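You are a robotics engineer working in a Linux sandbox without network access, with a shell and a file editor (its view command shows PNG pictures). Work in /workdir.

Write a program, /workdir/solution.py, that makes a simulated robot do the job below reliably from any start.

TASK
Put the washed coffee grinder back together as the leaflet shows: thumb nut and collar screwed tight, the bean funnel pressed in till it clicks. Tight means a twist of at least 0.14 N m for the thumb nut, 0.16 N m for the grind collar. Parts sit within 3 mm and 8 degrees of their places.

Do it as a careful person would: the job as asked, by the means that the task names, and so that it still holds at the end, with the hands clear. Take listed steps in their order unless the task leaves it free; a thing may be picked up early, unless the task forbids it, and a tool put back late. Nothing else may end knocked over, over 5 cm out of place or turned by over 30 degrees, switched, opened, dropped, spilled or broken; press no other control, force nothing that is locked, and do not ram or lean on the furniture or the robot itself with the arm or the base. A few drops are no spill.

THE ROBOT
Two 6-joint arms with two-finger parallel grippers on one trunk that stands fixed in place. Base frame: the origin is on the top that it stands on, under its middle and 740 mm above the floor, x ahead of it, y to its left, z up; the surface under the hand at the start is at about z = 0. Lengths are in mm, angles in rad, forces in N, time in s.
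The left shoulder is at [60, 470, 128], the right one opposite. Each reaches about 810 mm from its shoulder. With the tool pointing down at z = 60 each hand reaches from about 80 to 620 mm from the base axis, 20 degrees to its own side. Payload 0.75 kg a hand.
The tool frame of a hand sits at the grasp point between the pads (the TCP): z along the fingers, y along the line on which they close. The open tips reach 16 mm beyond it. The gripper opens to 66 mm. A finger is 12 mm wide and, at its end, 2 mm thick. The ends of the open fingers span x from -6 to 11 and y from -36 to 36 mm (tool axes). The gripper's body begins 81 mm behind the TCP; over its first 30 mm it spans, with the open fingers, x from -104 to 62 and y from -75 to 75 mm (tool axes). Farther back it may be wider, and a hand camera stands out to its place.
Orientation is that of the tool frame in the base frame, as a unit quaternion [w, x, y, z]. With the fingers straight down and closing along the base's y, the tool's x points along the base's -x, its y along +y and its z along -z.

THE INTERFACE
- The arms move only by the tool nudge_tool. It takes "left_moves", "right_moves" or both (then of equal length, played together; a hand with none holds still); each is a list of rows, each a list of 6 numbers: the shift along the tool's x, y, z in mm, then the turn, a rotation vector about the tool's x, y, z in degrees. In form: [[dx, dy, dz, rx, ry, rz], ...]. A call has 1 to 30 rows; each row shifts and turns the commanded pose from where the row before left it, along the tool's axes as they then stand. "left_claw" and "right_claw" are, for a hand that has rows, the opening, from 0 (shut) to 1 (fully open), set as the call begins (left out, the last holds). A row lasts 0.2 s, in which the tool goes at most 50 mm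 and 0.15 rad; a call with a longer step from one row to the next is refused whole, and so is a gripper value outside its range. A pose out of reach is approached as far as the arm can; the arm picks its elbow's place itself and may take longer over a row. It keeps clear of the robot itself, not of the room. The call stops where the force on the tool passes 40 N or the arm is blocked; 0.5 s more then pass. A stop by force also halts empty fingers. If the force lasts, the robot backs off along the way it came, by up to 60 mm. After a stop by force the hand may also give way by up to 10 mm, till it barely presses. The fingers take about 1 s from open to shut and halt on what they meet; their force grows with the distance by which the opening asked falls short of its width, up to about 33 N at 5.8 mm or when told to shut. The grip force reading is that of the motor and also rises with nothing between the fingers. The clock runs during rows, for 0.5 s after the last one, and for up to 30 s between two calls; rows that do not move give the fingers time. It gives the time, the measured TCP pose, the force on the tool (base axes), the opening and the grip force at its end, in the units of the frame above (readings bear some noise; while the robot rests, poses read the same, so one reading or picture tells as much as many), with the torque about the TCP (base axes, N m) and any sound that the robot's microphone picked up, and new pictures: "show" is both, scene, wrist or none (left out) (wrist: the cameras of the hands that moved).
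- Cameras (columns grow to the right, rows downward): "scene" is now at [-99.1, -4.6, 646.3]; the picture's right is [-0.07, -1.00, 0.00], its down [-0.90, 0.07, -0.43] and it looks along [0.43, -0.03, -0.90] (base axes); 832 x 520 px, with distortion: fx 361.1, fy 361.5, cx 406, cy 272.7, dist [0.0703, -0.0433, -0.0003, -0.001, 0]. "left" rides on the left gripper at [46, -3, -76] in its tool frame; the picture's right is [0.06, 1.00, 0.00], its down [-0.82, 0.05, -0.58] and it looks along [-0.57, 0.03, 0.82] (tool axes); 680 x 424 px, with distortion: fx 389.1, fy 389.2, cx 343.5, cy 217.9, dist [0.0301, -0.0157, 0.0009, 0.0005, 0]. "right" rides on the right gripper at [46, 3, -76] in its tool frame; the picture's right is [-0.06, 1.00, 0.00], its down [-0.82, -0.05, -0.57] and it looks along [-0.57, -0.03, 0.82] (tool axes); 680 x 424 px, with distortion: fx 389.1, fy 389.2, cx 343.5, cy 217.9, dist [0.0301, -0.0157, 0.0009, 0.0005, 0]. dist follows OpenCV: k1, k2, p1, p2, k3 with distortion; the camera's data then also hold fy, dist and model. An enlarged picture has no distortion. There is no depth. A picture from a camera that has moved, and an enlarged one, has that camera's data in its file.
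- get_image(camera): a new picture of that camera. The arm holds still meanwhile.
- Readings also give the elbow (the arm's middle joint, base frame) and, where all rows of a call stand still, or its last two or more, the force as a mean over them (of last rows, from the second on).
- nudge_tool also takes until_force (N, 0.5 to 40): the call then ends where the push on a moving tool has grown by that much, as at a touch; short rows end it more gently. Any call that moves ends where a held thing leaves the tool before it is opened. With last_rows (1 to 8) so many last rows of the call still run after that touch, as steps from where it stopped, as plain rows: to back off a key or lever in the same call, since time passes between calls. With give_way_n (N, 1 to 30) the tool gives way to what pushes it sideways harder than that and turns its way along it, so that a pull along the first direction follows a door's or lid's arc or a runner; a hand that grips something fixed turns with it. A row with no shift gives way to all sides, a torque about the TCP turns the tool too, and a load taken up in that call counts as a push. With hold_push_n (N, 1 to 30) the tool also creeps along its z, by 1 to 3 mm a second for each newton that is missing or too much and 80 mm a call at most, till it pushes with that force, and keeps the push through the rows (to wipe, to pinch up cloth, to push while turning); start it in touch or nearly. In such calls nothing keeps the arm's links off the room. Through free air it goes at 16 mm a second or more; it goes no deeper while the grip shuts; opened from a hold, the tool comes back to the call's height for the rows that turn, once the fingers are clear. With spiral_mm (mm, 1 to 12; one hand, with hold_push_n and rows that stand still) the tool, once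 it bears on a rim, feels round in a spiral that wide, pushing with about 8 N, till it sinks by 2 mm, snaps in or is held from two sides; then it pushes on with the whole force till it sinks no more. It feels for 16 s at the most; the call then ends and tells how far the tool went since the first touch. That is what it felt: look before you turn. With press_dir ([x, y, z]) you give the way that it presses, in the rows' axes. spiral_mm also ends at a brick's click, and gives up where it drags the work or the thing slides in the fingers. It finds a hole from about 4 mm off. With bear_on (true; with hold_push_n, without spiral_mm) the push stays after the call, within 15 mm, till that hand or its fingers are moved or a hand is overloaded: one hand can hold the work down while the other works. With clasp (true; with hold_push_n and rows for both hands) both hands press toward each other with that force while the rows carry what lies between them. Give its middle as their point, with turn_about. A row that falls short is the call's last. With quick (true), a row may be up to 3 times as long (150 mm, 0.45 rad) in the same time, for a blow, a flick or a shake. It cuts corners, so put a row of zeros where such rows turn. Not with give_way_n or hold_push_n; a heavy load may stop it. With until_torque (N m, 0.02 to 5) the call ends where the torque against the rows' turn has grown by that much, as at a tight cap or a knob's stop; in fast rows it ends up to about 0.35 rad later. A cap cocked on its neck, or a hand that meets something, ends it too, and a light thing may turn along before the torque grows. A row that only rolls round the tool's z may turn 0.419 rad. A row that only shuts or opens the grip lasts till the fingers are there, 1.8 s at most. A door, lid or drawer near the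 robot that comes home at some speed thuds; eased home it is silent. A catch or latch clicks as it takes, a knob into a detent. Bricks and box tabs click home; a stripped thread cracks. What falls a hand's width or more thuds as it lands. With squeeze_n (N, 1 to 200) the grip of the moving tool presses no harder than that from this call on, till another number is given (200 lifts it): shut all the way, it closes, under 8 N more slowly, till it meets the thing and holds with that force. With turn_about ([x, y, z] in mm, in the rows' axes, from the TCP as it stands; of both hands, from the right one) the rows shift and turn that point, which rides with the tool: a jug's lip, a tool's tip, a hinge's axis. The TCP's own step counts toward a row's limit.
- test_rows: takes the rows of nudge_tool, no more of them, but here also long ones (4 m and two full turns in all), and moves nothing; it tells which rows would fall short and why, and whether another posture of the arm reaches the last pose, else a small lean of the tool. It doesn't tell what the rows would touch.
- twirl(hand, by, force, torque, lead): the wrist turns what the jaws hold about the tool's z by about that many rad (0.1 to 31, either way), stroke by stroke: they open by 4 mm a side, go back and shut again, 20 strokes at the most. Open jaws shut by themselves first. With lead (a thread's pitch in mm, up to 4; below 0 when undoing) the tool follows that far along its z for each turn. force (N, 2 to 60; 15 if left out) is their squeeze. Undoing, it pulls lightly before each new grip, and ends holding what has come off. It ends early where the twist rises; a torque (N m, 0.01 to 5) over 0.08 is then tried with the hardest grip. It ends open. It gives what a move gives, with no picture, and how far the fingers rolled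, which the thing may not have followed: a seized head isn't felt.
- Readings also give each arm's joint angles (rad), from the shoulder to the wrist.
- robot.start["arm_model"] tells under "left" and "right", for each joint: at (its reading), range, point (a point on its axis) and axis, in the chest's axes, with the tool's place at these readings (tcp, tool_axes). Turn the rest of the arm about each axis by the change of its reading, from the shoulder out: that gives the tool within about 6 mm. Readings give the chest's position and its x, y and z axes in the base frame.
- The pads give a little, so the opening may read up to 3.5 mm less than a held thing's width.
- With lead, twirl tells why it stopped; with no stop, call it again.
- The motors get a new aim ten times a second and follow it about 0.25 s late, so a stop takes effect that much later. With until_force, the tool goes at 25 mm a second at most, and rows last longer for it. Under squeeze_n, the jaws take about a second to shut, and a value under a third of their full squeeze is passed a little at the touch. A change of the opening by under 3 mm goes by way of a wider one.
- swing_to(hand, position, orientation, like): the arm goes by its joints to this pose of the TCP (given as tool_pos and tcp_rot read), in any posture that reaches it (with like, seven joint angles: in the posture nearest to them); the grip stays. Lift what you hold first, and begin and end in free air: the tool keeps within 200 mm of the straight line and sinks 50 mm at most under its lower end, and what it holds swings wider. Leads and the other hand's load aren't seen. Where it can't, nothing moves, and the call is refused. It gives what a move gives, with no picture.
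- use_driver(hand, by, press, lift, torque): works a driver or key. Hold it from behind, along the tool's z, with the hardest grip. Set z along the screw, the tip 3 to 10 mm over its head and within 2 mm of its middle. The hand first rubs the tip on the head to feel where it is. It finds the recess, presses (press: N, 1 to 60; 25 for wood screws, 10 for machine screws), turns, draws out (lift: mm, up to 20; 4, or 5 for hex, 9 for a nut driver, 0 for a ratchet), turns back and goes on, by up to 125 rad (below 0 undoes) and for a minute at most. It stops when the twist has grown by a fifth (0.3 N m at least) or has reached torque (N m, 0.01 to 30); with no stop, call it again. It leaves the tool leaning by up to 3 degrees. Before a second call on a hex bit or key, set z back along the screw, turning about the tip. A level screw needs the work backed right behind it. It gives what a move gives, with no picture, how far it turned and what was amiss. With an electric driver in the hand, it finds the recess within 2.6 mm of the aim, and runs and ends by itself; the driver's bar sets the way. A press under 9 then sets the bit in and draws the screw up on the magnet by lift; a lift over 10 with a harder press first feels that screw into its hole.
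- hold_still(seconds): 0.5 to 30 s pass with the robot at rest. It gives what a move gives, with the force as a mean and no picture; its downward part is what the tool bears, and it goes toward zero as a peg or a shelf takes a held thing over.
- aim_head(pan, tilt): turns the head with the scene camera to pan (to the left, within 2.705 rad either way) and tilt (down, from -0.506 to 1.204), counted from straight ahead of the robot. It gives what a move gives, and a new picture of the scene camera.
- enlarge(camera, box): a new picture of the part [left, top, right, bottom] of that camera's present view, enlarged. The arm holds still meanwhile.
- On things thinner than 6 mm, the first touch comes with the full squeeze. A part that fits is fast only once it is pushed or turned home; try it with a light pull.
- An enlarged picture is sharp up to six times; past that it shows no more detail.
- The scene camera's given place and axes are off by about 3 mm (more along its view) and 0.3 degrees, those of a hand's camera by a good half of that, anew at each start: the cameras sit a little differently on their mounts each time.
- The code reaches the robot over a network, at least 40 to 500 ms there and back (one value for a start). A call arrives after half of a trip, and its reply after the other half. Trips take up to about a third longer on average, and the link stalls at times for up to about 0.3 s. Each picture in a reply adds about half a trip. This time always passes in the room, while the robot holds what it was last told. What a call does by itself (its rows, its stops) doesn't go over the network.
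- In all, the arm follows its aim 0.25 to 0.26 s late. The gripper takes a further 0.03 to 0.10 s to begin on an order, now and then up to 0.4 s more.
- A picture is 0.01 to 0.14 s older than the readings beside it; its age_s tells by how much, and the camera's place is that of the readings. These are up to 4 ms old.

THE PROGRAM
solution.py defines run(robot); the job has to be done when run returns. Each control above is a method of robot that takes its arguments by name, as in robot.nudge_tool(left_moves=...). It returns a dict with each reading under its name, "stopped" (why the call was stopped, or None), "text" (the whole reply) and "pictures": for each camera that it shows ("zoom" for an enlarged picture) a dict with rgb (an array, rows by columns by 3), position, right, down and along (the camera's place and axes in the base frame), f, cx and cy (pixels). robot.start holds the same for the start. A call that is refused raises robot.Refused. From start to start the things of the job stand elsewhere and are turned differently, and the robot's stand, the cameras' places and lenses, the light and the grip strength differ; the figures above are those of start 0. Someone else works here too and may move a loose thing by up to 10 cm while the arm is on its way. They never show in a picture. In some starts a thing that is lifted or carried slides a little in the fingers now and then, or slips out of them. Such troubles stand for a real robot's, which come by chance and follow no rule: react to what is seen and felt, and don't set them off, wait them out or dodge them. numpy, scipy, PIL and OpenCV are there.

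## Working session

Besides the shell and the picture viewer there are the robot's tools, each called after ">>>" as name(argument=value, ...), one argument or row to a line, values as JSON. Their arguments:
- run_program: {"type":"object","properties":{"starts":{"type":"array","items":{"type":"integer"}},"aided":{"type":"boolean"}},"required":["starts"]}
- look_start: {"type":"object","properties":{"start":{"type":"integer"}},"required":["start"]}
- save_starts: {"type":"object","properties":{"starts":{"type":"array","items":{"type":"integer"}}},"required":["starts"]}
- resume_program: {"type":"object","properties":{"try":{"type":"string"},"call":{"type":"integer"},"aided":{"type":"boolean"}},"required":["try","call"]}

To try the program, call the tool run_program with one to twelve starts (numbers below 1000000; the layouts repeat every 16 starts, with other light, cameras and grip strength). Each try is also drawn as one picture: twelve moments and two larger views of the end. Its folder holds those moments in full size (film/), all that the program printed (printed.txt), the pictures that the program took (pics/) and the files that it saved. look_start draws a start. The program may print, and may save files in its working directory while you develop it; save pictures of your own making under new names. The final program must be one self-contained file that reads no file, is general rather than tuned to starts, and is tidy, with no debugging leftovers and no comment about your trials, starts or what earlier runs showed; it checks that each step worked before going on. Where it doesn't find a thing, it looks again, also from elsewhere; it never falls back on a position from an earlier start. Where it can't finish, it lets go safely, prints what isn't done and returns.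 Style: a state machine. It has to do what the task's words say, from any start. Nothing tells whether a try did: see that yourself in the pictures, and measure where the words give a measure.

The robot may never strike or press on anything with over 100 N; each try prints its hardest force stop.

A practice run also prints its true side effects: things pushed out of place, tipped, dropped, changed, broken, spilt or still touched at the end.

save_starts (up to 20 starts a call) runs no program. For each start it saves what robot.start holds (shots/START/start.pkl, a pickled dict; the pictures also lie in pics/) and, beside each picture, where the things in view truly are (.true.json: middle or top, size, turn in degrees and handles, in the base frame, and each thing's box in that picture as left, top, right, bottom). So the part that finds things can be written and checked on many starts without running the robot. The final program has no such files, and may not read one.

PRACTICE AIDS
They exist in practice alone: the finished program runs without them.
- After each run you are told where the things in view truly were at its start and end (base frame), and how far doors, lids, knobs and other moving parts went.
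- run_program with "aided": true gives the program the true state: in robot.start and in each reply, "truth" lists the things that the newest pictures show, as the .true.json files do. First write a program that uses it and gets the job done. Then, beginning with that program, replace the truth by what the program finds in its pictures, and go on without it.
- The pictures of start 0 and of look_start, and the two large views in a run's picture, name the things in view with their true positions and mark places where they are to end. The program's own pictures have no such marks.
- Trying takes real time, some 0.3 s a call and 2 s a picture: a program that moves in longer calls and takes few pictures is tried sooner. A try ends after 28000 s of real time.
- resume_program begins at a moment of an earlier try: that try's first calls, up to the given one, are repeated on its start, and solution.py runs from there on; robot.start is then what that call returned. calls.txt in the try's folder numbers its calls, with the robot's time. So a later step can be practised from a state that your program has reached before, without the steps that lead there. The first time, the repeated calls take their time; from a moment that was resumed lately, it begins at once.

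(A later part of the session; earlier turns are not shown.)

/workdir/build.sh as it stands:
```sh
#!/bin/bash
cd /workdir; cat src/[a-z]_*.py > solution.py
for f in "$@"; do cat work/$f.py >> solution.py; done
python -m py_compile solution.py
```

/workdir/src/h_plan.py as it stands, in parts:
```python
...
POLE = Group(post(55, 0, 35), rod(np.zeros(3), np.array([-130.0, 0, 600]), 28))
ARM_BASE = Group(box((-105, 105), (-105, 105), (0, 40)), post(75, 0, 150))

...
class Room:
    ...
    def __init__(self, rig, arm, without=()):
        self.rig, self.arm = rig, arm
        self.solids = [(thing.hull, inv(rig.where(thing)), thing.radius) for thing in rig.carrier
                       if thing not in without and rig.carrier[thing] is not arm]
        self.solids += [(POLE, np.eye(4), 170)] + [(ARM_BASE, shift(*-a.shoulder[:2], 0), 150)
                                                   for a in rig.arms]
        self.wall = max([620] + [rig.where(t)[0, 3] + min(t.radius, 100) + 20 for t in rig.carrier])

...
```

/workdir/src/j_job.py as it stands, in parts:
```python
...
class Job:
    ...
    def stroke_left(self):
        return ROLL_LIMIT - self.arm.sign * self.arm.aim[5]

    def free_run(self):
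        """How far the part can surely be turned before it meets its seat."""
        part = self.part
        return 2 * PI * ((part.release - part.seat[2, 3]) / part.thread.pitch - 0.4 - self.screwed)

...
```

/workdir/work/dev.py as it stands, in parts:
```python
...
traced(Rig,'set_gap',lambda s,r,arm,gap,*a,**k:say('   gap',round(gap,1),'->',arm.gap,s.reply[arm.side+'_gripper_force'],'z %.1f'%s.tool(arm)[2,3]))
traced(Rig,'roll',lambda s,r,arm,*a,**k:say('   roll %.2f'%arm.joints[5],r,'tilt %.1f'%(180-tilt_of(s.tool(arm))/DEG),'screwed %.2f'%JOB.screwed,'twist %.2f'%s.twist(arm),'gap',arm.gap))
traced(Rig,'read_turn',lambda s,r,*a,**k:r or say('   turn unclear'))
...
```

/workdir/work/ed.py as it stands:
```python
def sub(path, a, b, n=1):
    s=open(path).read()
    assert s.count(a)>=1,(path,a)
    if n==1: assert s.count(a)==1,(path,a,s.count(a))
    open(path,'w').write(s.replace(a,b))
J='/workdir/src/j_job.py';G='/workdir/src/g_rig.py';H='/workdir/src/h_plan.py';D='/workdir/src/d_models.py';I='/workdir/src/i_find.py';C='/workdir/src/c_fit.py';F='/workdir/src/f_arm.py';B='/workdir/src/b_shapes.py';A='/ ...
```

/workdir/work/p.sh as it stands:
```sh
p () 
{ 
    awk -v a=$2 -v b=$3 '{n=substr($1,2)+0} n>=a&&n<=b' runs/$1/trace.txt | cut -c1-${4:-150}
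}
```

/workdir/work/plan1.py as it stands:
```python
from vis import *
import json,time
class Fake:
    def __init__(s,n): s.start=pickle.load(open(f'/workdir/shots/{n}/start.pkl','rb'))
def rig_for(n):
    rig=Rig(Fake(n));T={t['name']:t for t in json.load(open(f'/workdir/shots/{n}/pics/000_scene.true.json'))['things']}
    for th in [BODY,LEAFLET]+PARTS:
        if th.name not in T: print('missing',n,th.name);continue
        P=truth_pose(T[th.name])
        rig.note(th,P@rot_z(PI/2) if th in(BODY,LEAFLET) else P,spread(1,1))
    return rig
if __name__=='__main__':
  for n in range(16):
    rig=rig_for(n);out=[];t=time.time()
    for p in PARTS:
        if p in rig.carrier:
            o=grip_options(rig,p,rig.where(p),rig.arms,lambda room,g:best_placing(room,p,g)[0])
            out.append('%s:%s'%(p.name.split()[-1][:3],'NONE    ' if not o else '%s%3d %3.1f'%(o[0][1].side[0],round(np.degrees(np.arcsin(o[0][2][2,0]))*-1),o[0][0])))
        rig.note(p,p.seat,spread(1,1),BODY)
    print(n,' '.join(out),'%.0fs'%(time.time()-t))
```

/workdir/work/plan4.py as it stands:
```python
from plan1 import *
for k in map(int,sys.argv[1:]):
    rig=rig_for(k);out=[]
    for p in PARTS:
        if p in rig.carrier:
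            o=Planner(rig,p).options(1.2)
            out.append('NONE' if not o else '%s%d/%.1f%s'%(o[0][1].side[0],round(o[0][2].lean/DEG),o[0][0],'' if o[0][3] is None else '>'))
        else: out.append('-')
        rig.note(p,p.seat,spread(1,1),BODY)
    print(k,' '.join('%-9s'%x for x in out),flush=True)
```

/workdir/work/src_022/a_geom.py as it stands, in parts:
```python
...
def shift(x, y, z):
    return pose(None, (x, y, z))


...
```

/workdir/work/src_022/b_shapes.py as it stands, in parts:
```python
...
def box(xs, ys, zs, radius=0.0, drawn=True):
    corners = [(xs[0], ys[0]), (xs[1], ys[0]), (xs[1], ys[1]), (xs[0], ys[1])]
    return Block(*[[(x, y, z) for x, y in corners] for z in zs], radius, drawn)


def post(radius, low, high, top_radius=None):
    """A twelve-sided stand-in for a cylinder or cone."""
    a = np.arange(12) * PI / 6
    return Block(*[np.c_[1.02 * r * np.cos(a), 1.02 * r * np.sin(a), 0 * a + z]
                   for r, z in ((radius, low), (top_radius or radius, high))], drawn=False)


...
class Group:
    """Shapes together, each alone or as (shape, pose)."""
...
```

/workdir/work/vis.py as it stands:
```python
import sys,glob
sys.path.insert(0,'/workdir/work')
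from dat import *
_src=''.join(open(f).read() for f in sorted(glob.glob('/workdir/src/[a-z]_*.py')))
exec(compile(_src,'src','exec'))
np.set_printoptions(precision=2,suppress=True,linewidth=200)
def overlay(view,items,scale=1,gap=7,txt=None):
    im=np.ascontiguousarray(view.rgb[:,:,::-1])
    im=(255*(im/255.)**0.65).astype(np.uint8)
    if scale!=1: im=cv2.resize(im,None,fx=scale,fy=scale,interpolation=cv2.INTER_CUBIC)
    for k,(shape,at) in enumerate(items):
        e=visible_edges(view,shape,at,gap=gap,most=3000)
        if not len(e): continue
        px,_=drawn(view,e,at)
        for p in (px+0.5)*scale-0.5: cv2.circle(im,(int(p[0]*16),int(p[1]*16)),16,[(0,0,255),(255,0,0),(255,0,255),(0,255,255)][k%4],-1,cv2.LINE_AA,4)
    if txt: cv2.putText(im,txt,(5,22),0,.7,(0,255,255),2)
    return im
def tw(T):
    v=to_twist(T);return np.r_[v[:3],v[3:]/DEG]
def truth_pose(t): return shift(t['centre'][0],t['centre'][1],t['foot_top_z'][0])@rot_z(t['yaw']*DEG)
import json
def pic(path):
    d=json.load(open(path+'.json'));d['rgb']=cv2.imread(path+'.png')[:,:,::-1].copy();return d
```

```bash
cd /workdir && cat > /tmp/e.py <<'EOF'
from ed import *
sub(H,'''ARM_BASE = Group(box((-105, 105), (-105, 105), (0, 40)), post(75, 0, 150))''','''ARM_BASE = Group(post(105, 0, 25), box((-85, 85), (-85, 85), (0, 50)), post(75, 0, 150))''')
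sub(H,'''(ARM_BASE, shift(*-a.shoulder[:2], 0), 150)''','''(ARM_BASE, shift(*-a.shoulder[:2], 0), 120)''')
EOF
PYTHONPATH=work python /tmp/e.py; ./build.sh dev; cd work; (python plan4.py 0 2 5 9  > o1.txt &  python plan4.py 11 14 3 13 > o2.txt; wait); cat o1.txt o2.txt; mkdir -p /tmp/old && sed 's#/workdir/src/#/workdir/work/src_022/#' vis.py > /tmp/old/vis.py && cp plan1.py plan4.py /tmp/old/ && cd /tmp/old && python plan4.py 3 13 0 4 | sed 's/^/old /'
```

```text
0 l16/0.4   l-10/0.9  r16/0.4   l24/0.5   l24/0.9   r32/2.1   l24/0.6   l24/0.8   r24/0.8   r40/2.7   r32/1.5  
2 l16/0.4   l-10/1.6> l8/0.1    l8/0.1    l8/0.1    l8/0.2    l8/0.1    l8/0.0    l24/0.4   r0/1.8>   r0/1.6>  
5 r16/0.4   l8/1.0    l8/0.1    l8/0.5    l-10/1.4  l8/0.1    l8/0.1    l8/0.1    l32/0.9   r0/2.0>   r40/1.6  
9 l16/0.4   l8/0.2    l8/0.1    l0/0.3    l16/0.2   l8/0.1    l8/0.0    l8/0.1    r0/1.4>   r0/1.8>   r0/1.6>  
11 r16/0.4   l0/1.4>   l24/0.8   l0/1.4>   r16/0.2   l32/1.1   r32/0.9   l32/1.1   r16/0.2   r24/0.8   r24/0.6  
missing 14 leaflet
14 r16/0.4   l0/0.3    l-10/2.1> l24/0.8   l16/0.7   l24/0.7   l24/0.5   l24/0.8   r40/1.9   r0/3.5>   r48/2.3  
3 r16/0.4   l0/0.5    l0/0.0    l0/0.0    l0/0.0    r48/3.4>  l8/0.1    l0/0.1    r24/0.8   r16/1.9>  l24/0.5  
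13 r16/0.4   r48/3.9>  r16/0.3   l8/1.5>   l16/1.5>  l-10/1.9> l0/1.6>   r32/1.0   r24/0.5   r32/2.0   r32/1.2  
old 3 r16/0.4   l0/0.5    l0/0.0    l0/0.0    l0/0.0    r48/3.2>  l8/0.1    l0/0.1    r24/0.8   r16/1.9>  l24/0.4  
old 13 r16/0.4   r48/3.9>  r16/0.3   l8/1.5>   l16/1.5>  l-10/1.9> l0/1.6>   r32/1.0   r24/0.5   r32/2.0   r32/1.2  
old 0 l16/0.4   l-10/0.9  r16/0.4   l24/0.5   l24/0.9   r32/2.1   l24/0.6   l24/0.8   r24/0.8   r40/2.7   r32/1.5  
old missing 4 leaflet
old 4 r16/0.4   l0/0.7    l24/0.5   l24/0.8   l16/0.7   l24/0.8   l24/0.6   l24/0.8   l32/0.8   r0/3.5>   r48/2.3  
```

```bash
cd /workdir && grep -n "ARM_BASE =" src/h_plan.py && sed -n '/def regrip/,/# Checking/p' src/j_job.py && ./build.sh dev
```

```text
9:ARM_BASE = Group(post(105, 0, 25), box((-85, 85), (-85, 85), (0, 50)), post(75, 0, 150))
    def regrip(self):
        rig, arm, part = self.rig, self.arm, self.part
        if self.free_run() < -6 * PI:
            self.screwed = 0.0
            raise Trouble("the " + part.name + " does not get tight")
        rig.settle(arm, self.rolling_pose(), FINGERS, level=1, height=1.5, tries=4)
        if not self.screwed:
            rig.bear(arm)
        rig.set_gap(arm, 0, part.thread.squeeze)
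        if not self.gripping():
            raise Trouble("the fingers did not close on the " + part.name)
        rig.bear(arm, part.thread.pitch + 1 if self.screwed else 7)
        if not self.holds_only_part():
            return self.slacken
        self.attempts = 0
        return self.catch_thread if not self.screwed else self.screw if self.free_run() > 1 else self.tighten

    def hand_height(self):
        return apply(self.rig.tool(self.arm), FINGERTIP[0])[2]

    def holds_only_part(self):
        """Whether the fingertips are well on the part, and clear of what is under it."""
        return 1.5 < self.hand_height() - self.height() < self.part.height - 4

    def slacken(self):
        self.attempts += 1
        if self.attempts > 5:
            raise Trouble("the fingers get no good hold on the " + self.part.name)
        return self.wind_back

    def catch_thread(self):
        """Turns the part while bearing on it; it misses its thread if the hand drifts upward."""
        for push in (10, 13, 0):
            before = self.hand_height()
            ran = self.turn_part(1.3, until_torque=self.part.thread.tight)
            if self.hand_height() < before + 0.6:
                return self.screw if ran else self.tighten
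            self.screwed = 0.0
            self.expect_seated()
            self.rig.bear(self.arm, push)
        return self.slacken

    def screw(self):
        """Runs the part down its thread for one stroke."""
        stroke = min(self.stroke_left() - 0.2, self.free_run())
        return self.wind_back if self.turn_part(stroke, until_torque=self.part.thread.tight) else self.tighten

    def wind_back(self):
        self.rig.set_gap(self.arm, self.grip.hold.width + 12)
        if not self.rig.roll(self.arm, self.stroke_left() - 2 * ROLL_LIMIT):
            raise Trouble("the hand cannot turn back")
        return self.regrip

    def tighten(self):
        """Turns on step by step, till the part is felt to withstand well over the twist asked for."""
        rig, arm, tight = self.rig, self.arm, self.part.thread.tight
        felt = [0.0, tight]
        while not (felt[-1] > 3 * tight and felt[-2] > tight) and sum(twist > 1.5 * tight for twist in felt) < 8:
            loose = felt[-1] < 0.6 * tight
            if self.stroke_left() < (0.6 if loose else 0) or not self.holds_only_part():
                return self.wind_back
            self.turn_part(0.2 if loose else 0.04)
            felt.append(rig.twist(arm))
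        print("The", self.part.name, "withstands %.2f N m." % np.median(felt[-3:]))
        self.tight = True
        rig.set_gap(arm, self.grip.hold.width + 12)
        self.expect_seated()
        self.rise(self.grip.rise + 5, pace=8)
        rig.belief.loosen(BODY, standing(0.7, 0.4))
        self.watch_grinder()
        return self.check

    # Checking, and putting right.
```

```bash
cd /workdir && cat > /tmp/e.py <<'EOF'
from ed import *
sub(J,'''            return self.slacken
        self.attempts = 0
        return self.catch_thread''','''            return self.slacken
        return self.catch_thread''')
sub(J,'''        stroke = min(self.stroke_left() - 0.2, self.free_run())
''','''        self.attempts, stroke = 0, min(self.stroke_left() - 0.2, self.free_run())
''')
EOF
PYTHONPATH=work python /tmp/e.py; sed -i "s/'screwed %.2f'%JOB.screwed,/'z %.1f'%s.tool(arm)[2,3],'screwed %.2f'%JOB.screwed,/" work/dev.py; ./build.sh dev
```

```text
(no output)
```

>>> run_program(
  starts=[84,85,86,87,88,89,90,91,92,93,94,96],
  aided=true,
)

```text
start 84: the program ran to its end; ended at 1031 s after 535 calls; force stops 0; side effects: none; picture: runs/024_start84/film.png
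truly, at the start (base frame, mm): dosing cup middle [454.0, -151.0, 31.0], turned 12.0 degrees; grounds chute middle [459.0, 175.0, 22.0], turned 152.0 degrees; sweeper wheel middle [495.0, 292.0, 5.0], turned -60.0 degrees; cone burr middle [175.0, 322.0, 11.0], turned -142.0 degrees; ring burr middle [213.0, 128.0, 12.0], turned 21.0 degrees; silicone seal middle [275.0, 384.0, 5.0], turned -28.0 degrees; finger guard middle [248.0, -295.0, 28.0], turned -84.0 degrees; funnel lid middle [366.0, -338.0, 16.0], turned -2.0 degrees; thumb nut middle [144.0, 219.0, 7.0], turned 26.0 degrees; grind collar middle [346.0, 279.0, 27.0], turned 100.0 degrees; bean funnel middle [327.0, -127.0, 40.0], turned -26.0 degrees; grinder body middle [375.0, 40.0, 99.0], turned -90.0 degrees
truly, at the end (base frame, mm): dosing cup middle [312.0, 41.0, 47.0], turned 27.0 degrees; grounds chute middle [332.0, 40.0, 121.0], turned -90.0 degrees; ring burr middle [411.0, 40.0, 180.0], turned -90.0 degrees; silicone seal middle [410.0, 39.0, 200.0], turned -177.0 degrees; finger guard middle [410.0, 40.0, 252.0], turned -54.0 degrees; funnel lid middle [408.0, 39.0, 297.0], turned 179.0 degrees; thumb nut middle [410.0, 40.0, 193.0], turned 23.0 degrees; grind collar middle [410.0, 40.0, 188.0], turned 115.0 degrees; bean funnel middle [410.0, 40.0, 245.0], turned -7.0 degrees
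The dosing cup is in place.
The grounds chute is in place.
The sweeper wheel is in place.
The cone burr is in place.
The thumb nut withstands 0.41 N m.
The thumb nut is in place.
The ring burr is in place.
The grind collar withstands 0.36 N m.
The grind collar is in place.
The silicone seal is in place.
The bean funnel is in place.
The finger guard is in place.
The funnel lid is in place.
The grinder is put together.
time 1031.2 calls 535

start 85: the program ran to its end; ended at 947 s after 521 calls; force stops 0; side effects: none; picture: runs/024_start85/film.png
truly, at the start (base frame, mm): dosing cup middle [237.0, -198.0, 31.0], turned 173.0 degrees; grounds chute middle [62.0, 93.0, 22.0], turned -110.0 degrees; sweeper wheel middle [386.0, 349.0, 5.0], turned 84.0 degrees; cone burr middle [231.0, 163.0, 11.0], turned -90.0 degrees; ring burr middle [273.0, 360.0, 12.0], turned -95.0 degrees; silicone seal middle [264.0, 436.0, 5.0], turned -64.0 degrees; finger guard middle [167.0, -294.0, 28.0], turned -40.0 degrees; funnel lid middle [413.0, -288.0, 16.0], turned 124.0 degrees; thumb nut middle [136.0, 358.0, 7.0], turned 17.0 degrees; grind collar middle [289.0, 241.0, 27.0], turned 92.0 degrees; bean funnel middle [358.0, -116.0, 40.0], turned -89.0 degrees; grinder body middle [275.0, 40.0, 99.0], turned -90.0 degrees; leaflet middle [533.0, 333.0, 133.0], turned -89.0 degrees
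truly, at the end (base frame, mm): dosing cup middle [212.0, 41.0, 47.0], turned 111.0 degrees; grounds chute middle [232.0, 39.0, 121.0], turned -90.0 degrees; silicone seal middle [310.0, 41.0, 200.0], turned -123.0 degrees; finger guard middle [309.0, 40.0, 252.0], turned -13.0 degrees; funnel lid middle [310.0, 41.0, 293.0], turned 19.0 degrees; thumb nut middle [310.0, 40.0, 193.0], turned -73.0 degrees; grind collar middle [310.0, 40.0, 188.0], turned 61.0 degrees; bean funnel middle [310.0, 40.0, 245.0], turned -102.0 degrees; leaflet middle [533.0, 333.0, 133.0], turned -89.0 degrees
Trouble: the dosing cup is not where it was seen
The dosing cup is in place.
The grounds chute is in place.
The sweeper wheel is in place.
The cone burr is in place.
The thumb nut withstands 0.31 N m.
The thumb nut is in place.
The ring burr is in place.
The grind collar withstands 0.36 N m.
The grind collar is in place.
The silicone seal is in place.
The bean funnel is in place.
The finger guard is in place.
The funnel lid is in place.
The grinder is put together.
time 946.7 calls 521

start 86: the program ran to its end; ended at 1112 s after 608 calls; force stops 0; side effects: none; picture: runs/024_start86/film.png
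truly, at the start (base frame, mm): dosing cup middle [209.0, -197.0, 31.0], turned -97.0 degrees; grounds chute middle [321.0, 90.0, 22.0], turned -80.0 degrees; sweeper wheel middle [213.0, -13.0, 5.0], turned 51.0 degrees; cone burr middle [474.0, 263.0, 11.0], turned -35.0 degrees; ring burr middle [454.0, 333.0, 12.0], turned 103.0 degrees; silicone seal middle [328.0, 206.0, 5.0], turned 16.0 degrees; finger guard middle [570.0, -214.0, 28.0], turned -172.0 degrees; funnel lid middle [447.0, -482.0, 16.0], turned 9.0 degrees; thumb nut middle [175.0, 252.0, 7.0], turned 102.0 degrees; grind collar middle [425.0, 74.0, 27.0], turned -33.0 degrees; bean funnel middle [338.0, -289.0, 40.0], turned -75.0 degrees; grinder body middle [375.0, -60.0, 99.0], turned -90.0 degrees
truly, at the end (base frame, mm): dosing cup middle [312.0, -60.0, 47.0], turned -142.0 degrees; grounds chute middle [332.0, -60.0, 121.0], turned -90.0 degrees; ring burr middle [410.0, -59.0, 180.0], turned 90.0 degrees; silicone seal middle [410.0, -60.0, 200.0], turned -30.0 degrees; finger guard middle [410.0, -59.0, 252.0], turned -157.0 degrees; funnel lid middle [410.0, -60.0, 293.0], turned -85.0 degrees; thumb nut middle [410.0, -60.0, 193.0], turned 53.0 degrees; grind collar middle [410.0, -60.0, 188.0], turned 162.0 degrees; bean funnel middle [410.0, -60.0, 245.0], turned -50.0 degrees
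The dosing cup is in place.
The grounds chute is in place.
The sweeper wheel is in place.
Trouble: the cone burr is not where it was seen
The cone burr is in place.
The thumb nut withstands 0.27 N m.
The thumb nut is in place.
The ring burr is in place.
The grind collar withstands 0.32 N m.
The grind collar is in place.
The silicone seal is in place.
The bean funnel is in place.
The finger guard is in place.
The funnel lid is in place.
The grinder is put together.
time 1111.5 calls 608

start 87: the program ran to its end; ended at 1425 s after 654 calls; force stops 0; side effects: none; picture: runs/024_start87/film.png
truly, at the start (base frame, mm): dosing cup middle [345.0, -241.0, 31.0], turned 33.0 degrees; grounds chute middle [473.0, 176.0, 22.0], turned 104.0 degrees; sweeper wheel middle [493.0, 303.0, 5.0], turned 122.0 degrees; cone burr middle [365.0, 178.0, 11.0], turned -77.0 degrees; ring burr middle [347.0, 86.0, 12.0], turned 33.0 degrees; silicone seal middle [269.0, 332.0, 5.0], turned 71.0 degrees; finger guard middle [200.0, -274.0, 28.0], turned -1.0 degrees; funnel lid middle [330.0, -505.0, 16.0], turned -86.0 degrees; thumb nut middle [395.0, 237.0, 7.0], turned -178.0 degrees; grind collar middle [134.0, 64.0, 27.0], turned 64.0 degrees; bean funnel middle [486.0, -269.0, 40.0], turned -2.0 degrees; grinder body middle [375.0, -60.0, 99.0], turned -90.0 degrees
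truly, at the end (base frame, mm): dosing cup middle [312.0, -61.0, 47.0], turned -4.0 degrees; grounds chute middle [332.0, -60.0, 121.0], turned -90.0 degrees; ring burr middle [411.0, -59.0, 180.0], turned 90.0 degrees; silicone seal middle [411.0, -61.0, 200.0], turned 9.0 degrees; finger guard middle [410.0, -60.0, 252.0], turned 119.0 degrees; funnel lid middle [410.0, -59.0, 293.0], turned 94.0 degrees; thumb nut middle [410.0, -60.0, 193.0], turned 97.0 degrees; grind collar middle [410.0, -60.0, 188.0], turned 20.0 degrees; bean funnel middle [410.0, -60.0, 245.0], turned 18.0 degrees
Trouble: the dosing cup is not where it was seen
The dosing cup is in place.
The grounds chute is in place.
The sweeper wheel is in place.
The cone burr is in place.
The thumb nut withstands 0.29 N m.
The thumb nut is in place.
The ring burr is in place.
The grind collar withstands 0.36 N m.
The grind collar is in place.
The silicone seal is in place.
The bean funnel is in place.
The finger guard is in place.
The funnel lid is in place.
The grinder is put together.
time 1424.5 calls 654

start 88: the program ran to its end; ended at 1142 s after 569 calls; force stops 0; side effects: none; picture: runs/024_start88/film.png
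truly, at the start (base frame, mm): dosing cup middle [613.0, -140.0, 31.0], turned 179.0 degrees; grounds chute middle [417.0, 69.0, 22.0], turned 146.0 degrees; sweeper wheel middle [460.0, 210.0, 5.0], turned -127.0 degrees; cone burr middle [189.0, 60.0, 11.0], turned 103.0 degrees; ring burr middle [234.0, 220.0, 12.0], turned 60.0 degrees; silicone seal middle [373.0, 353.0, 5.0], turned 51.0 degrees; finger guard middle [207.0, -270.0, 28.0], turned -78.0 degrees; funnel lid middle [470.0, -462.0, 16.0], turned -147.0 degrees; thumb nut middle [179.0, -27.0, 7.0], turned -162.0 degrees; grind collar middle [307.0, 74.0, 27.0], turned 160.0 degrees; bean funnel middle [441.0, -273.0, 40.0], turned 100.0 degrees; grinder body middle [375.0, -60.0, 99.0], turned -90.0 degrees; leaflet middle [625.0, 140.0, 133.0], turned -90.0 degrees
truly, at the end (base frame, mm): dosing cup middle [313.0, -59.0, 47.0], turned 165.0 degrees; grounds chute middle [332.0, -59.0, 121.0], turned -90.0 degrees; ring burr middle [410.0, -59.0, 180.0], turned 91.0 degrees; silicone seal middle [411.0, -60.0, 200.0], turned -22.0 degrees; finger guard middle [410.0, -60.0, 252.0], turned 147.0 degrees; funnel lid middle [410.0, -60.0, 293.0], turned 138.0 degrees; thumb nut middle [410.0, -60.0, 193.0], turned 167.0 degrees; grind collar middle [410.0, -60.0, 188.0], turned 141.0 degrees; bean funnel middle [410.0, -60.0, 245.0], turned 133.0 degrees
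The dosing cup is in place.
Trouble: the grind collar is not where it was seen
The grounds chute is in place.
The sweeper wheel is in place.
The cone burr is in place.
The thumb nut withstands 0.32 N m.
The thumb nut is in place.
The ring burr is in place.
The grind collar withstands 0.33 N m.
The grind collar is in place.
The silicone seal is in place.
The bean funnel is in place.
The finger guard is in place.
The funnel lid is in place.
The grinder is put together.
time 1142.3 calls 569

start 89: the program ran to its end; ended at 998 s after 557 calls; force stops 0; side effects: none; picture: runs/024_start89/film.png
truly, at the start (base frame, mm): dosing cup middle [195.0, -129.0, 31.0], turned -169.0 degrees; grounds chute middle [181.0, 281.0, 22.0], turned 157.0 degrees; sweeper wheel middle [346.0, 352.0, 5.0], turned 40.0 degrees; cone burr middle [195.0, 390.0, 11.0], turned 105.0 degrees; ring burr middle [260.0, 436.0, 12.0], turned -147.0 degrees; silicone seal middle [272.0, 235.0, 5.0], turned -31.0 degrees; finger guard middle [326.0, -193.0, 28.0], turned -169.0 degrees; funnel lid middle [467.0, -346.0, 16.0], turned -175.0 degrees; thumb nut middle [369.0, 240.0, 7.0], turned 154.0 degrees; grind collar middle [434.0, 360.0, 27.0], turned 44.0 degrees; bean funnel middle [489.0, -75.0, 40.0], turned -13.0 degrees; grinder body middle [325.0, 90.0, 99.0], turned -90.0 degrees; leaflet middle [599.0, 390.0, 133.0], turned -90.0 degrees
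truly, at the end (base frame, mm): dosing cup middle [262.0, 89.0, 47.0], turned -130.0 degrees; grounds chute middle [282.0, 90.0, 121.0], turned -90.0 degrees; ring burr middle [361.0, 89.0, 180.0], turned 90.0 degrees; silicone seal middle [361.0, 90.0, 200.0], turned -54.0 degrees; finger guard middle [360.0, 90.0, 252.0], turned -139.0 degrees; funnel lid middle [360.0, 90.0, 293.0], turned -119.0 degrees; thumb nut middle [360.0, 90.0, 193.0], turned 125.0 degrees; grind collar middle [360.0, 90.0, 188.0], turned -17.0 degrees; bean funnel middle [360.0, 90.0, 245.0], turned 80.0 degrees; leaflet middle [599.0, 390.0, 133.0], turned -90.0 degrees
Trouble: a part slipped out of the fingers
The dosing cup is in place.
The grounds chute is in place.
The sweeper wheel is in place.
The cone burr is in place.
The thumb nut withstands 0.33 N m.
The thumb nut is in place.
The ring burr is in place.
The grind collar withstands 0.39 N m.
The grind collar is in place.
The silicone seal is in place.
The bean funnel is in place.
The finger guard is in place.
The funnel lid is in place.
The grinder is put together.
time 997.6 calls 557

start 90: the program ran to its end; ended at 961 s after 522 calls; force stops 0; side effects: none; picture: runs/024_start90/film.png
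truly, at the start (base frame, mm): dosing cup middle [268.0, -103.0, 31.0], turned 152.0 degrees; grounds chute middle [423.0, 232.0, 22.0], turned -26.0 degrees; sweeper wheel middle [437.0, 387.0, 5.0], turned 98.0 degrees; cone burr middle [60.0, 201.0, 11.0], turned -91.0 degrees; ring burr middle [345.0, 221.0, 12.0], turned 77.0 degrees; silicone seal middle [346.0, 365.0, 5.0], turned -52.0 degrees; finger guard middle [140.0, -208.0, 28.0], turned -23.0 degrees; funnel lid middle [379.0, -254.0, 16.0], turned -11.0 degrees; thumb nut middle [230.0, 320.0, 7.0], turned 69.0 degrees; grind collar middle [226.0, 226.0, 27.0], turned -144.0 degrees; bean funnel middle [562.0, -165.0, 40.0], turned 161.0 degrees; grinder body middle [325.0, 40.0, 99.0], turned -90.0 degrees; leaflet middle [584.0, 377.0, 133.0], turned -89.0 degrees
truly, at the end (base frame, mm): dosing cup middle [263.0, 39.0, 47.0], turned -117.0 degrees; grounds chute middle [282.0, 40.0, 121.0], turned -90.0 degrees; ring burr middle [361.0, 40.0, 180.0], turned 89.0 degrees; silicone seal middle [361.0, 40.0, 200.0], turned -70.0 degrees; finger guard middle [360.0, 39.0, 252.0], turned 7.0 degrees; funnel lid middle [360.0, 40.0, 293.0], turned 35.0 degrees; thumb nut middle [360.0, 40.0, 193.0], turned 80.0 degrees; grind collar middle [360.0, 40.0, 188.0], turned -156.0 degrees; bean funnel middle [360.0, 40.0, 245.0], turned -179.0 degrees; leaflet middle [584.0, 377.0, 133.0], turned -89.0 degrees
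The dosing cup is in place.
The grounds chute is in place.
The sweeper wheel is in place.
The cone burr is in place.
The thumb nut withstands 0.36 N m.
The thumb nut is in place.
The ring burr is in place.
The grind collar withstands 0.35 N m.
The grind collar is in place.
The silicone seal is in place.
The bean funnel is in place.
The finger guard is in place.
The funnel lid is in place.
The grinder is put together.
time 961.4 calls 522

start 91: the program ran to its end; ended at 1260 s after 545 calls; force stops 0; side effects: none; picture: runs/024_start91/film.png
truly, at the start (base frame, mm): dosing cup middle [182.0, -301.0, 31.0], turned -69.0 degrees; grounds chute middle [347.0, 143.0, 22.0], turned -102.0 degrees; sweeper wheel middle [393.0, 76.0, 5.0], turned 109.0 degrees; cone burr middle [140.0, 340.0, 11.0], turned -36.0 degrees; ring burr middle [371.0, 350.0, 12.0], turned 76.0 degrees; silicone seal middle [288.0, 210.0, 5.0], turned 5.0 degrees; finger guard middle [220.0, -398.0, 28.0], turned 42.0 degrees; funnel lid middle [399.0, -406.0, 16.0], turned 117.0 degrees; thumb nut middle [20.0, 141.0, 7.0], turned 2.0 degrees; grind collar middle [189.0, 193.0, 27.0], turned 99.0 degrees; bean funnel middle [465.0, -225.0, 40.0], turned -85.0 degrees; grinder body middle [275.0, -60.0, 99.0], turned -90.0 degrees; leaflet middle [549.0, 240.0, 133.0], turned -90.0 degrees
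truly, at the end (base frame, mm): dosing cup middle [213.0, -59.0, 47.0], turned -114.0 degrees; grounds chute middle [232.0, -59.0, 121.0], turned -90.0 degrees; ring burr middle [310.0, -59.0, 180.0], turned -90.0 degrees; silicone seal middle [311.0, -59.0, 200.0], turned 111.0 degrees; finger guard middle [310.0, -59.0, 252.0], turned 177.0 degrees; funnel lid middle [310.0, -60.0, 293.0], turned 132.0 degrees; thumb nut middle [310.0, -60.0, 193.0], turned -43.0 degrees; grind collar middle [310.0, -60.0, 188.0], turned 69.0 degrees; bean funnel middle [310.0, -60.0, 245.0], turned -89.0 degrees
The dosing cup is in place.
The grounds chute is in place.
The sweeper wheel is in place.
The cone burr is in place.
The thumb nut withstands 0.39 N m.
The thumb nut is in place.
The ring burr is in place.
The grind collar withstands 0.38 N m.
The grind collar is in place.
The silicone seal is in place.
The bean funnel is in place.
The finger guard is in place.
The funnel lid is in place.
The grinder is put together.
time 1259.8 calls 545

start 92: the program ran to its end; ended at 1209 s after 607 calls; force stops 0; side effects: none; picture: runs/024_start92/film.png
truly, at the start (base frame, mm): dosing cup middle [107.0, -126.0, 31.0], turned -102.0 degrees; grounds chute middle [360.0, 102.0, 22.0], turned -14.0 degrees; sweeper wheel middle [142.0, 58.0, 5.0], turned 159.0 degrees; cone burr middle [348.0, 335.0, 11.0], turned -151.0 degrees; ring burr middle [434.0, 131.0, 12.0], turned -144.0 degrees; silicone seal middle [153.0, 303.0, 5.0], turned 48.0 degrees; finger guard middle [266.0, -363.0, 28.0], turned 51.0 degrees; funnel lid middle [461.0, -258.0, 16.0], turned 133.0 degrees; thumb nut middle [282.0, 184.0, 7.0], turned 72.0 degrees; grind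 collar middle [424.0, 304.0, 27.0], turned 82.0 degrees; bean funnel middle [235.0, -213.0, 40.0], turned 108.0 degrees; grinder body middle [325.0, -60.0, 99.0], turned -90.0 degrees; leaflet middle [599.0, 240.0, 133.0], turned -90.0 degrees
truly, at the end (base frame, mm): dosing cup middle [262.0, -61.0, 47.0], turned -12.0 degrees; grounds chute middle [282.0, -60.0, 121.0], turned -90.0 degrees; ring burr middle [360.0, -60.0, 180.0], turned 89.0 degrees; silicone seal middle [360.0, -60.0, 200.0], turned 18.0 degrees; finger guard middle [360.0, -59.0, 252.0], turned -39.0 degrees; funnel lid middle [360.0, -60.0, 293.0], turned 163.0 degrees; thumb nut middle [360.0, -60.0, 193.0], turned -180.0 degrees; grind collar middle [360.0, -60.0, 188.0], turned 19.0 degrees; bean funnel middle [360.0, -60.0, 245.0], turned 108.0 degrees; syrup pump middle [445.0, 870.0, 94.0], turned -90.0 degrees
The dosing cup is in place.
The grounds chute is in place.
The sweeper wheel is in place.
Trouble: the cone burr is not where it was seen
The cone burr is in place.
The thumb nut withstands 0.29 N m.
The thumb nut is in place.
The ring burr is in place.
The grind collar withstands 0.39 N m.
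The grind collar is in place.
The silicone seal is in place.
The bean funnel is in place.
The finger guard is in place.
The funnel lid is in place.
The grinder is put together.
time 1209.3 calls 607

start 93: the program ran to its end; ended at 1297 s after 645 calls; force stops 0; side effects: none; picture: runs/024_start93/film.png
truly, at the start (base frame, mm): dosing cup middle [277.0, -315.0, 31.0], turned -137.0 degrees; grounds chute middle [577.0, -21.0, 22.0], turned 171.0 degrees; sweeper wheel middle [138.0, -47.0, 5.0], turned 153.0 degrees; cone burr middle [491.0, 80.0, 11.0], turned 92.0 degrees; ring burr middle [377.0, 69.0, 12.0], turned 137.0 degrees; silicone seal middle [305.0, 167.0, 5.0], turned -24.0 degrees; finger guard middle [320.0, -219.0, 28.0], turned -4.0 degrees; funnel lid middle [448.0, -526.0, 16.0], turned -152.0 degrees; thumb nut middle [503.0, 276.0, 7.0], turned -140.0 degrees; grind collar middle [262.0, 305.0, 27.0], turned 150.0 degrees; bean funnel middle [474.0, -293.0, 40.0], turned -20.0 degrees; grinder body middle [375.0, -60.0, 99.0], turned -90.0 degrees
truly, at the end (base frame, mm): dosing cup middle [313.0, -60.0, 47.0], turned -167.0 degrees; grounds chute middle [332.0, -60.0, 121.0], turned -90.0 degrees; ring burr middle [410.0, -59.0, 180.0], turned -90.0 degrees; silicone seal middle [411.0, -60.0, 200.0], turned -39.0 degrees; finger guard middle [409.0, -59.0, 252.0], turned -124.0 degrees; funnel lid middle [410.0, -60.0, 293.0], turned 147.0 degrees; thumb nut middle [410.0, -60.0, 193.0], turned 160.0 degrees; grind collar middle [410.0, -60.0, 188.0], turned 105.0 degrees; bean funnel middle [410.0, -60.0, 245.0], turned 22.0 degrees
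The dosing cup is in place.
The grounds chute is in place.
The sweeper wheel is in place.
Trouble: the cone burr is not where it was seen
The cone burr is in place.
The thumb nut withstands 0.40 N m.
The thumb nut is in place.
The ring burr is in place.
The grind collar withstands 0.40 N m.
The grind collar is in place.
The silicone seal is in place.
The bean funnel is in place.
The finger guard is in place.
The funnel lid is in place.
The grinder is put together.
time 1296.8 calls 645

start 94: the program ran to its end; ended at 1223 s after 592 calls; force stops 0; side effects: none; picture: runs/024_start94/film.png
truly, at the start (base frame, mm): dosing cup middle [170.0, -68.0, 31.0], turned 50.0 degrees; grounds chute middle [401.0, 447.0, 22.0], turned 90.0 degrees; sweeper wheel middle [442.0, 168.0, 5.0], turned -159.0 degrees; cone burr middle [207.0, 270.0, 11.0], turned -57.0 degrees; ring burr middle [291.0, 252.0, 12.0], turned 34.0 degrees; silicone seal middle [176.0, 346.0, 5.0], turned -139.0 degrees; finger guard middle [255.0, -227.0, 28.0], turned 151.0 degrees; funnel lid middle [483.0, -315.0, 16.0], turned 36.0 degrees; thumb nut middle [285.0, 184.0, 7.0], turned -116.0 degrees; grind collar middle [443.0, 261.0, 27.0], turned -169.0 degrees; bean funnel middle [535.0, -135.0, 40.0], turned 124.0 degrees; grinder body middle [375.0, 40.0, 99.0], turned -90.0 degrees
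truly, at the end (base frame, mm): dosing cup middle [313.0, 40.0, 47.0], turned 110.0 degrees; grounds chute middle [332.0, 40.0, 121.0], turned -90.0 degrees; ring burr middle [410.0, 40.0, 180.0], turned -90.0 degrees; silicone seal middle [410.0, 40.0, 200.0], turned 116.0 degrees; finger guard middle [410.0, 41.0, 252.0], turned -149.0 degrees; funnel lid middle [410.0, 40.0, 293.0], turned 126.0 degrees; thumb nut middle [410.0, 40.0, 193.0], turned 140.0 degrees; grind collar middle [410.0, 40.0, 188.0], turned 165.0 degrees; bean funnel middle [410.0, 40.0, 245.0], turned -113.0 degrees
The dosing cup is in place.
The grounds chute is in place.
The sweeper wheel is in place.
The cone burr is in place.
The thumb nut withstands 0.29 N m.
The thumb nut is in place.
The ring burr is in place.
The grind collar withstands 0.42 N m.
The grind collar is in place.
The silicone seal is in place.
The bean funnel is in place.
The finger guard is in place.
The funnel lid is in place.
The grinder is put together.
time 1223.1 calls 592

start 96: the program ran to its end; ended at 916 s after 497 calls; force stops 0; side effects: none; picture: runs/024_start96/film.png
truly, at the start (base frame, mm): dosing cup middle [71.0, 110.0, 31.0], turned 31.0 degrees; grounds chute middle [210.0, 274.0, 22.0], turned 54.0 degrees; sweeper wheel middle [120.0, -42.0, 5.0], turned -66.0 degrees; cone burr middle [430.0, 129.0, 11.0], turned -90.0 degrees; ring burr middle [529.0, -30.0, 12.0], turned -173.0 degrees; silicone seal middle [293.0, 287.0, 5.0], turned 9.0 degrees; finger guard middle [167.0, -240.0, 28.0], turned 32.0 degrees; funnel lid middle [367.0, -463.0, 16.0], turned -5.0 degrees; thumb nut middle [106.0, 323.0, 7.0], turned 71.0 degrees; grind collar middle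 [424.0, 274.0, 27.0], turned 142.0 degrees; bean funnel middle [398.0, -214.0, 40.0], turned 129.0 degrees; grinder body middle [325.0, -10.0, 99.0], turned -90.0 degrees; leaflet middle [588.0, 276.0, 133.0], turned -92.0 degrees
truly, at the end (base frame, mm): dosing cup middle [263.0, -9.0, 47.0], turned 107.0 degrees; grounds chute middle [282.0, -10.0, 121.0], turned -90.0 degrees; ring burr middle [360.0, -10.0, 180.0], turned 89.0 degrees; silicone seal middle [360.0, -10.0, 200.0], turned -54.0 degrees; finger guard middle [361.0, -10.0, 252.0], turned 155.0 degrees; funnel lid middle [361.0, -10.0, 293.0], turned 176.0 degrees; thumb nut middle [360.0, -10.0, 193.0], turned -47.0 degrees; grind collar middle [360.0, -10.0, 188.0], turned 101.0 degrees; bean funnel middle [360.0, -10.0, 245.0], turned 131.0 degrees
The dosing cup is in place.
The grounds chute is in place.
The sweeper wheel is in place.
The cone burr is in place.
The thumb nut withstands 0.30 N m.
The thumb nut is in place.
The ring burr is in place.
The grind collar withstands 0.35 N m.
The grind collar is in place.
The silicone seal is in place.
The bean funnel is in place.
Trouble: the finger guard is not where it was seen
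The finger guard is in place.
The funnel lid is in place.
The grinder is put together.
time 916.0 calls 497
```

```bash
cd /workdir; cp -r src work/src_024; source work/p.sh; p 024_start84 512 540 190; grep -c "slacken" runs/024*/trace.txt; grep -h "leant\|out of reach" runs/024*/trace.txt | cut -c1-200
```

```text
#512 989s    fit funnel lid  0.80 n158 s0 [-0.  -0.   0.2 -0.1  0.   0. ]
#512 989s    fit funnel lid wide 0.81 n155 s0 [-0.   0.   0.2 -0.1  0.   0. ]
#512 989s -- take
#515 994s    bear 0 z 32.2 F [0.1, 0.8, -2.1] M [0.11, -0.08, -0.01] gap 39.5
#516 995s    gap 0 -> 20.3 32.8 z 32.3
#518 998s    fit funnel lid  0.76 n172 s1 [ 0.2  0.6  0.3 -0.3  0.4 -0.1]
#518 998s    fit funnel lid wide 0.76 n172 s0 [ 0.3  0.6  0.3 -0.3  0.5 -0. ]
#518 998s -- carry
#519 998s    fit grinder body  0.81 n488 s0 [ 0.  0. -0. -0.  0. -0.]
#519 998s    fit grinder body wide 0.83 n470 s0 [ 0.  0. -0. -0.  0. -0.]
#521 1008s -- align
#522 1009s    fit funnel lid  0.72 n172 s0 [ 0.  0. -0.  0.  0. -0.]
#522 1009s    fit funnel lid wide 0.72 n171 s0 [ 0.1  0.1 -0.   0.   0.  -0. ]
#522 1009s    fit grinder body  0.00 n0 s0 [-0.  0. -0.  0.  0. -0.]
#522 1009s    fit finger guard  0.00 n0 s0 [-0.  0.  0. -0.  0. -0.]
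#522 1009s    fit bean funnel  0.00 n0 s0 [-0.  0.  0.  0.  0.  0.]
#523 1009s    fit grinder body  0.82 n57 s0 [ 0.  0.  0. -0.  0.  0.]
#523 1009s    fit finger guard  0.54 n189 s1 [-0.   0.3  0.2 -0.  -0.2  0. ]
#523 1009s    fit bean funnel  0.65 n378 s0 [ 0.  0.  0. -0.  0.  0.]
#523 1009s    fit funnel lid  0.75 n145 s1 [-1.9 -2.5 -2.5 -0.2 -0.3 -0.1]
#523 1009s    sighted [  1.6   1.  302.2] doubt 2.58
#523 1009s    TRUTH funnel lid [-0.1  1. ] [303.0, 336.0] yaw 178.0 tilt 1 | body [375.0, 40.0, 99.0] -90.0 0
#526 1015s    fit funnel lid  0.73 n172 s0 [ 0.   0.  -0.  -0.1  0.1  0. ]
#526 1015s    fit funnel lid wide 0.74 n172 s0 [ 0.   0.  -0.  -0.1  0.1 -0. ]
#526 1015s    fit grinder body  0.00 n0 s0 [ 0.  0.  0. -0.  0. -0.]
#526 1015s    fit finger guard  0.00 n0 s0 [ 0.  0. -0.  0.  0.  0.]
#526 1015s    fit bean funnel  0.00 n0 s0 [ 0.  0.  0. -0. -0.  0.]
#527 1015s    fit grinder body  0.74 n71 s0 [ 0.  0. -0. -0.  0.  0.]
#527 1015s    fit finger guard  0.54 n183 s0 [-0.   0.   0.   0.  -0.1  0. ]
#527 1015s    fit bean funnel  0.65 n353 s0 [ 0.  0.  0. -0.  0.  0.]
#527 1015s    fit funnel lid  0.83 n129 s0 [-1.6 -0.4 -1.2  0.2  0.  -0.1]
#527 1015s    sighted [  0.9   0.2 293.9] doubt 3.00
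#527 1015s    TRUTH funnel lid [-2.1  0. ] [296.0, 329.0] yaw 179.0 tilt 1 | body [375.0, 40.0, 99.0] -90.0 0
#528 1018s    aligned [  0.3   0.2 288.3]
#528 1018s -- insert
#529 1020s    push 2 [  0.2   0.4 282. ] F [10.2, 13.1, 6.9] M [-0.22, 0.11, -0.01] gap 20.3
#529 1020s -- let_go
#530 1021s    bear 0 z 314.2 F [-3.1, -4.7, -5.4] M [0.21, -0.16, -0.03] gap 20.3
#531 1022s    gap 31 -> 31.2 0.2 z 318.8
#532 1024s -- check
#533 1025s    fit grinder body  0.00 n0 s0 [ 0. -0.  0. -0. -0.  0.]
#533 1025s    fit finger guard  0.00 n0 s0 [ 0.  0.  0. -0. -0. -0.]
#533 1025s    fit bean funnel  0.00 n0 s0 [-0. -0.  0. -0. -0.  0.]
#534 1025s    fit grinder body  0.69 n103 s0 [ 0.  0. -0. -0.  0.  0.]
#534 1025s    fit funnel lid  0.50 n185 s3 [ 0.2 -0.2  0.9  0.3  1.2 -0. ]
#534 1025s    fit funnel lid wide 0.79 n190 s1 [-1.  -0.6  2.8 -0.9  3.9  0. ]
#534 1025s    seated funnel lid [-1.  -0.6  2.8] tilt 4.0
#534 1025s    TRUTH funnel lid [-2.1 -1. ] [277.0, 318.0] yaw 179.0 tilt 4 | body [375.0, 40.0, 99.0] -90.0 0
#534 1025s -- tick_off
#534 1025s -- choose
#534 1025s -- finish
runs/024_start84/trace.txt:0
runs/024_start85/trace.txt:0
runs/024_start86/trace.txt:1
runs/024_start87/trace.txt:0
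runs/024_start88/trace.txt:0
runs/024_start89/trace.txt:0
runs/024_start90/trace.txt:0
runs/024_start91/trace.txt:0
runs/024_start92/trace.txt:0
runs/024_start93/trace.txt:0
runs/024_start94/trace.txt:0
runs/024_start96/trace.txt:0
```

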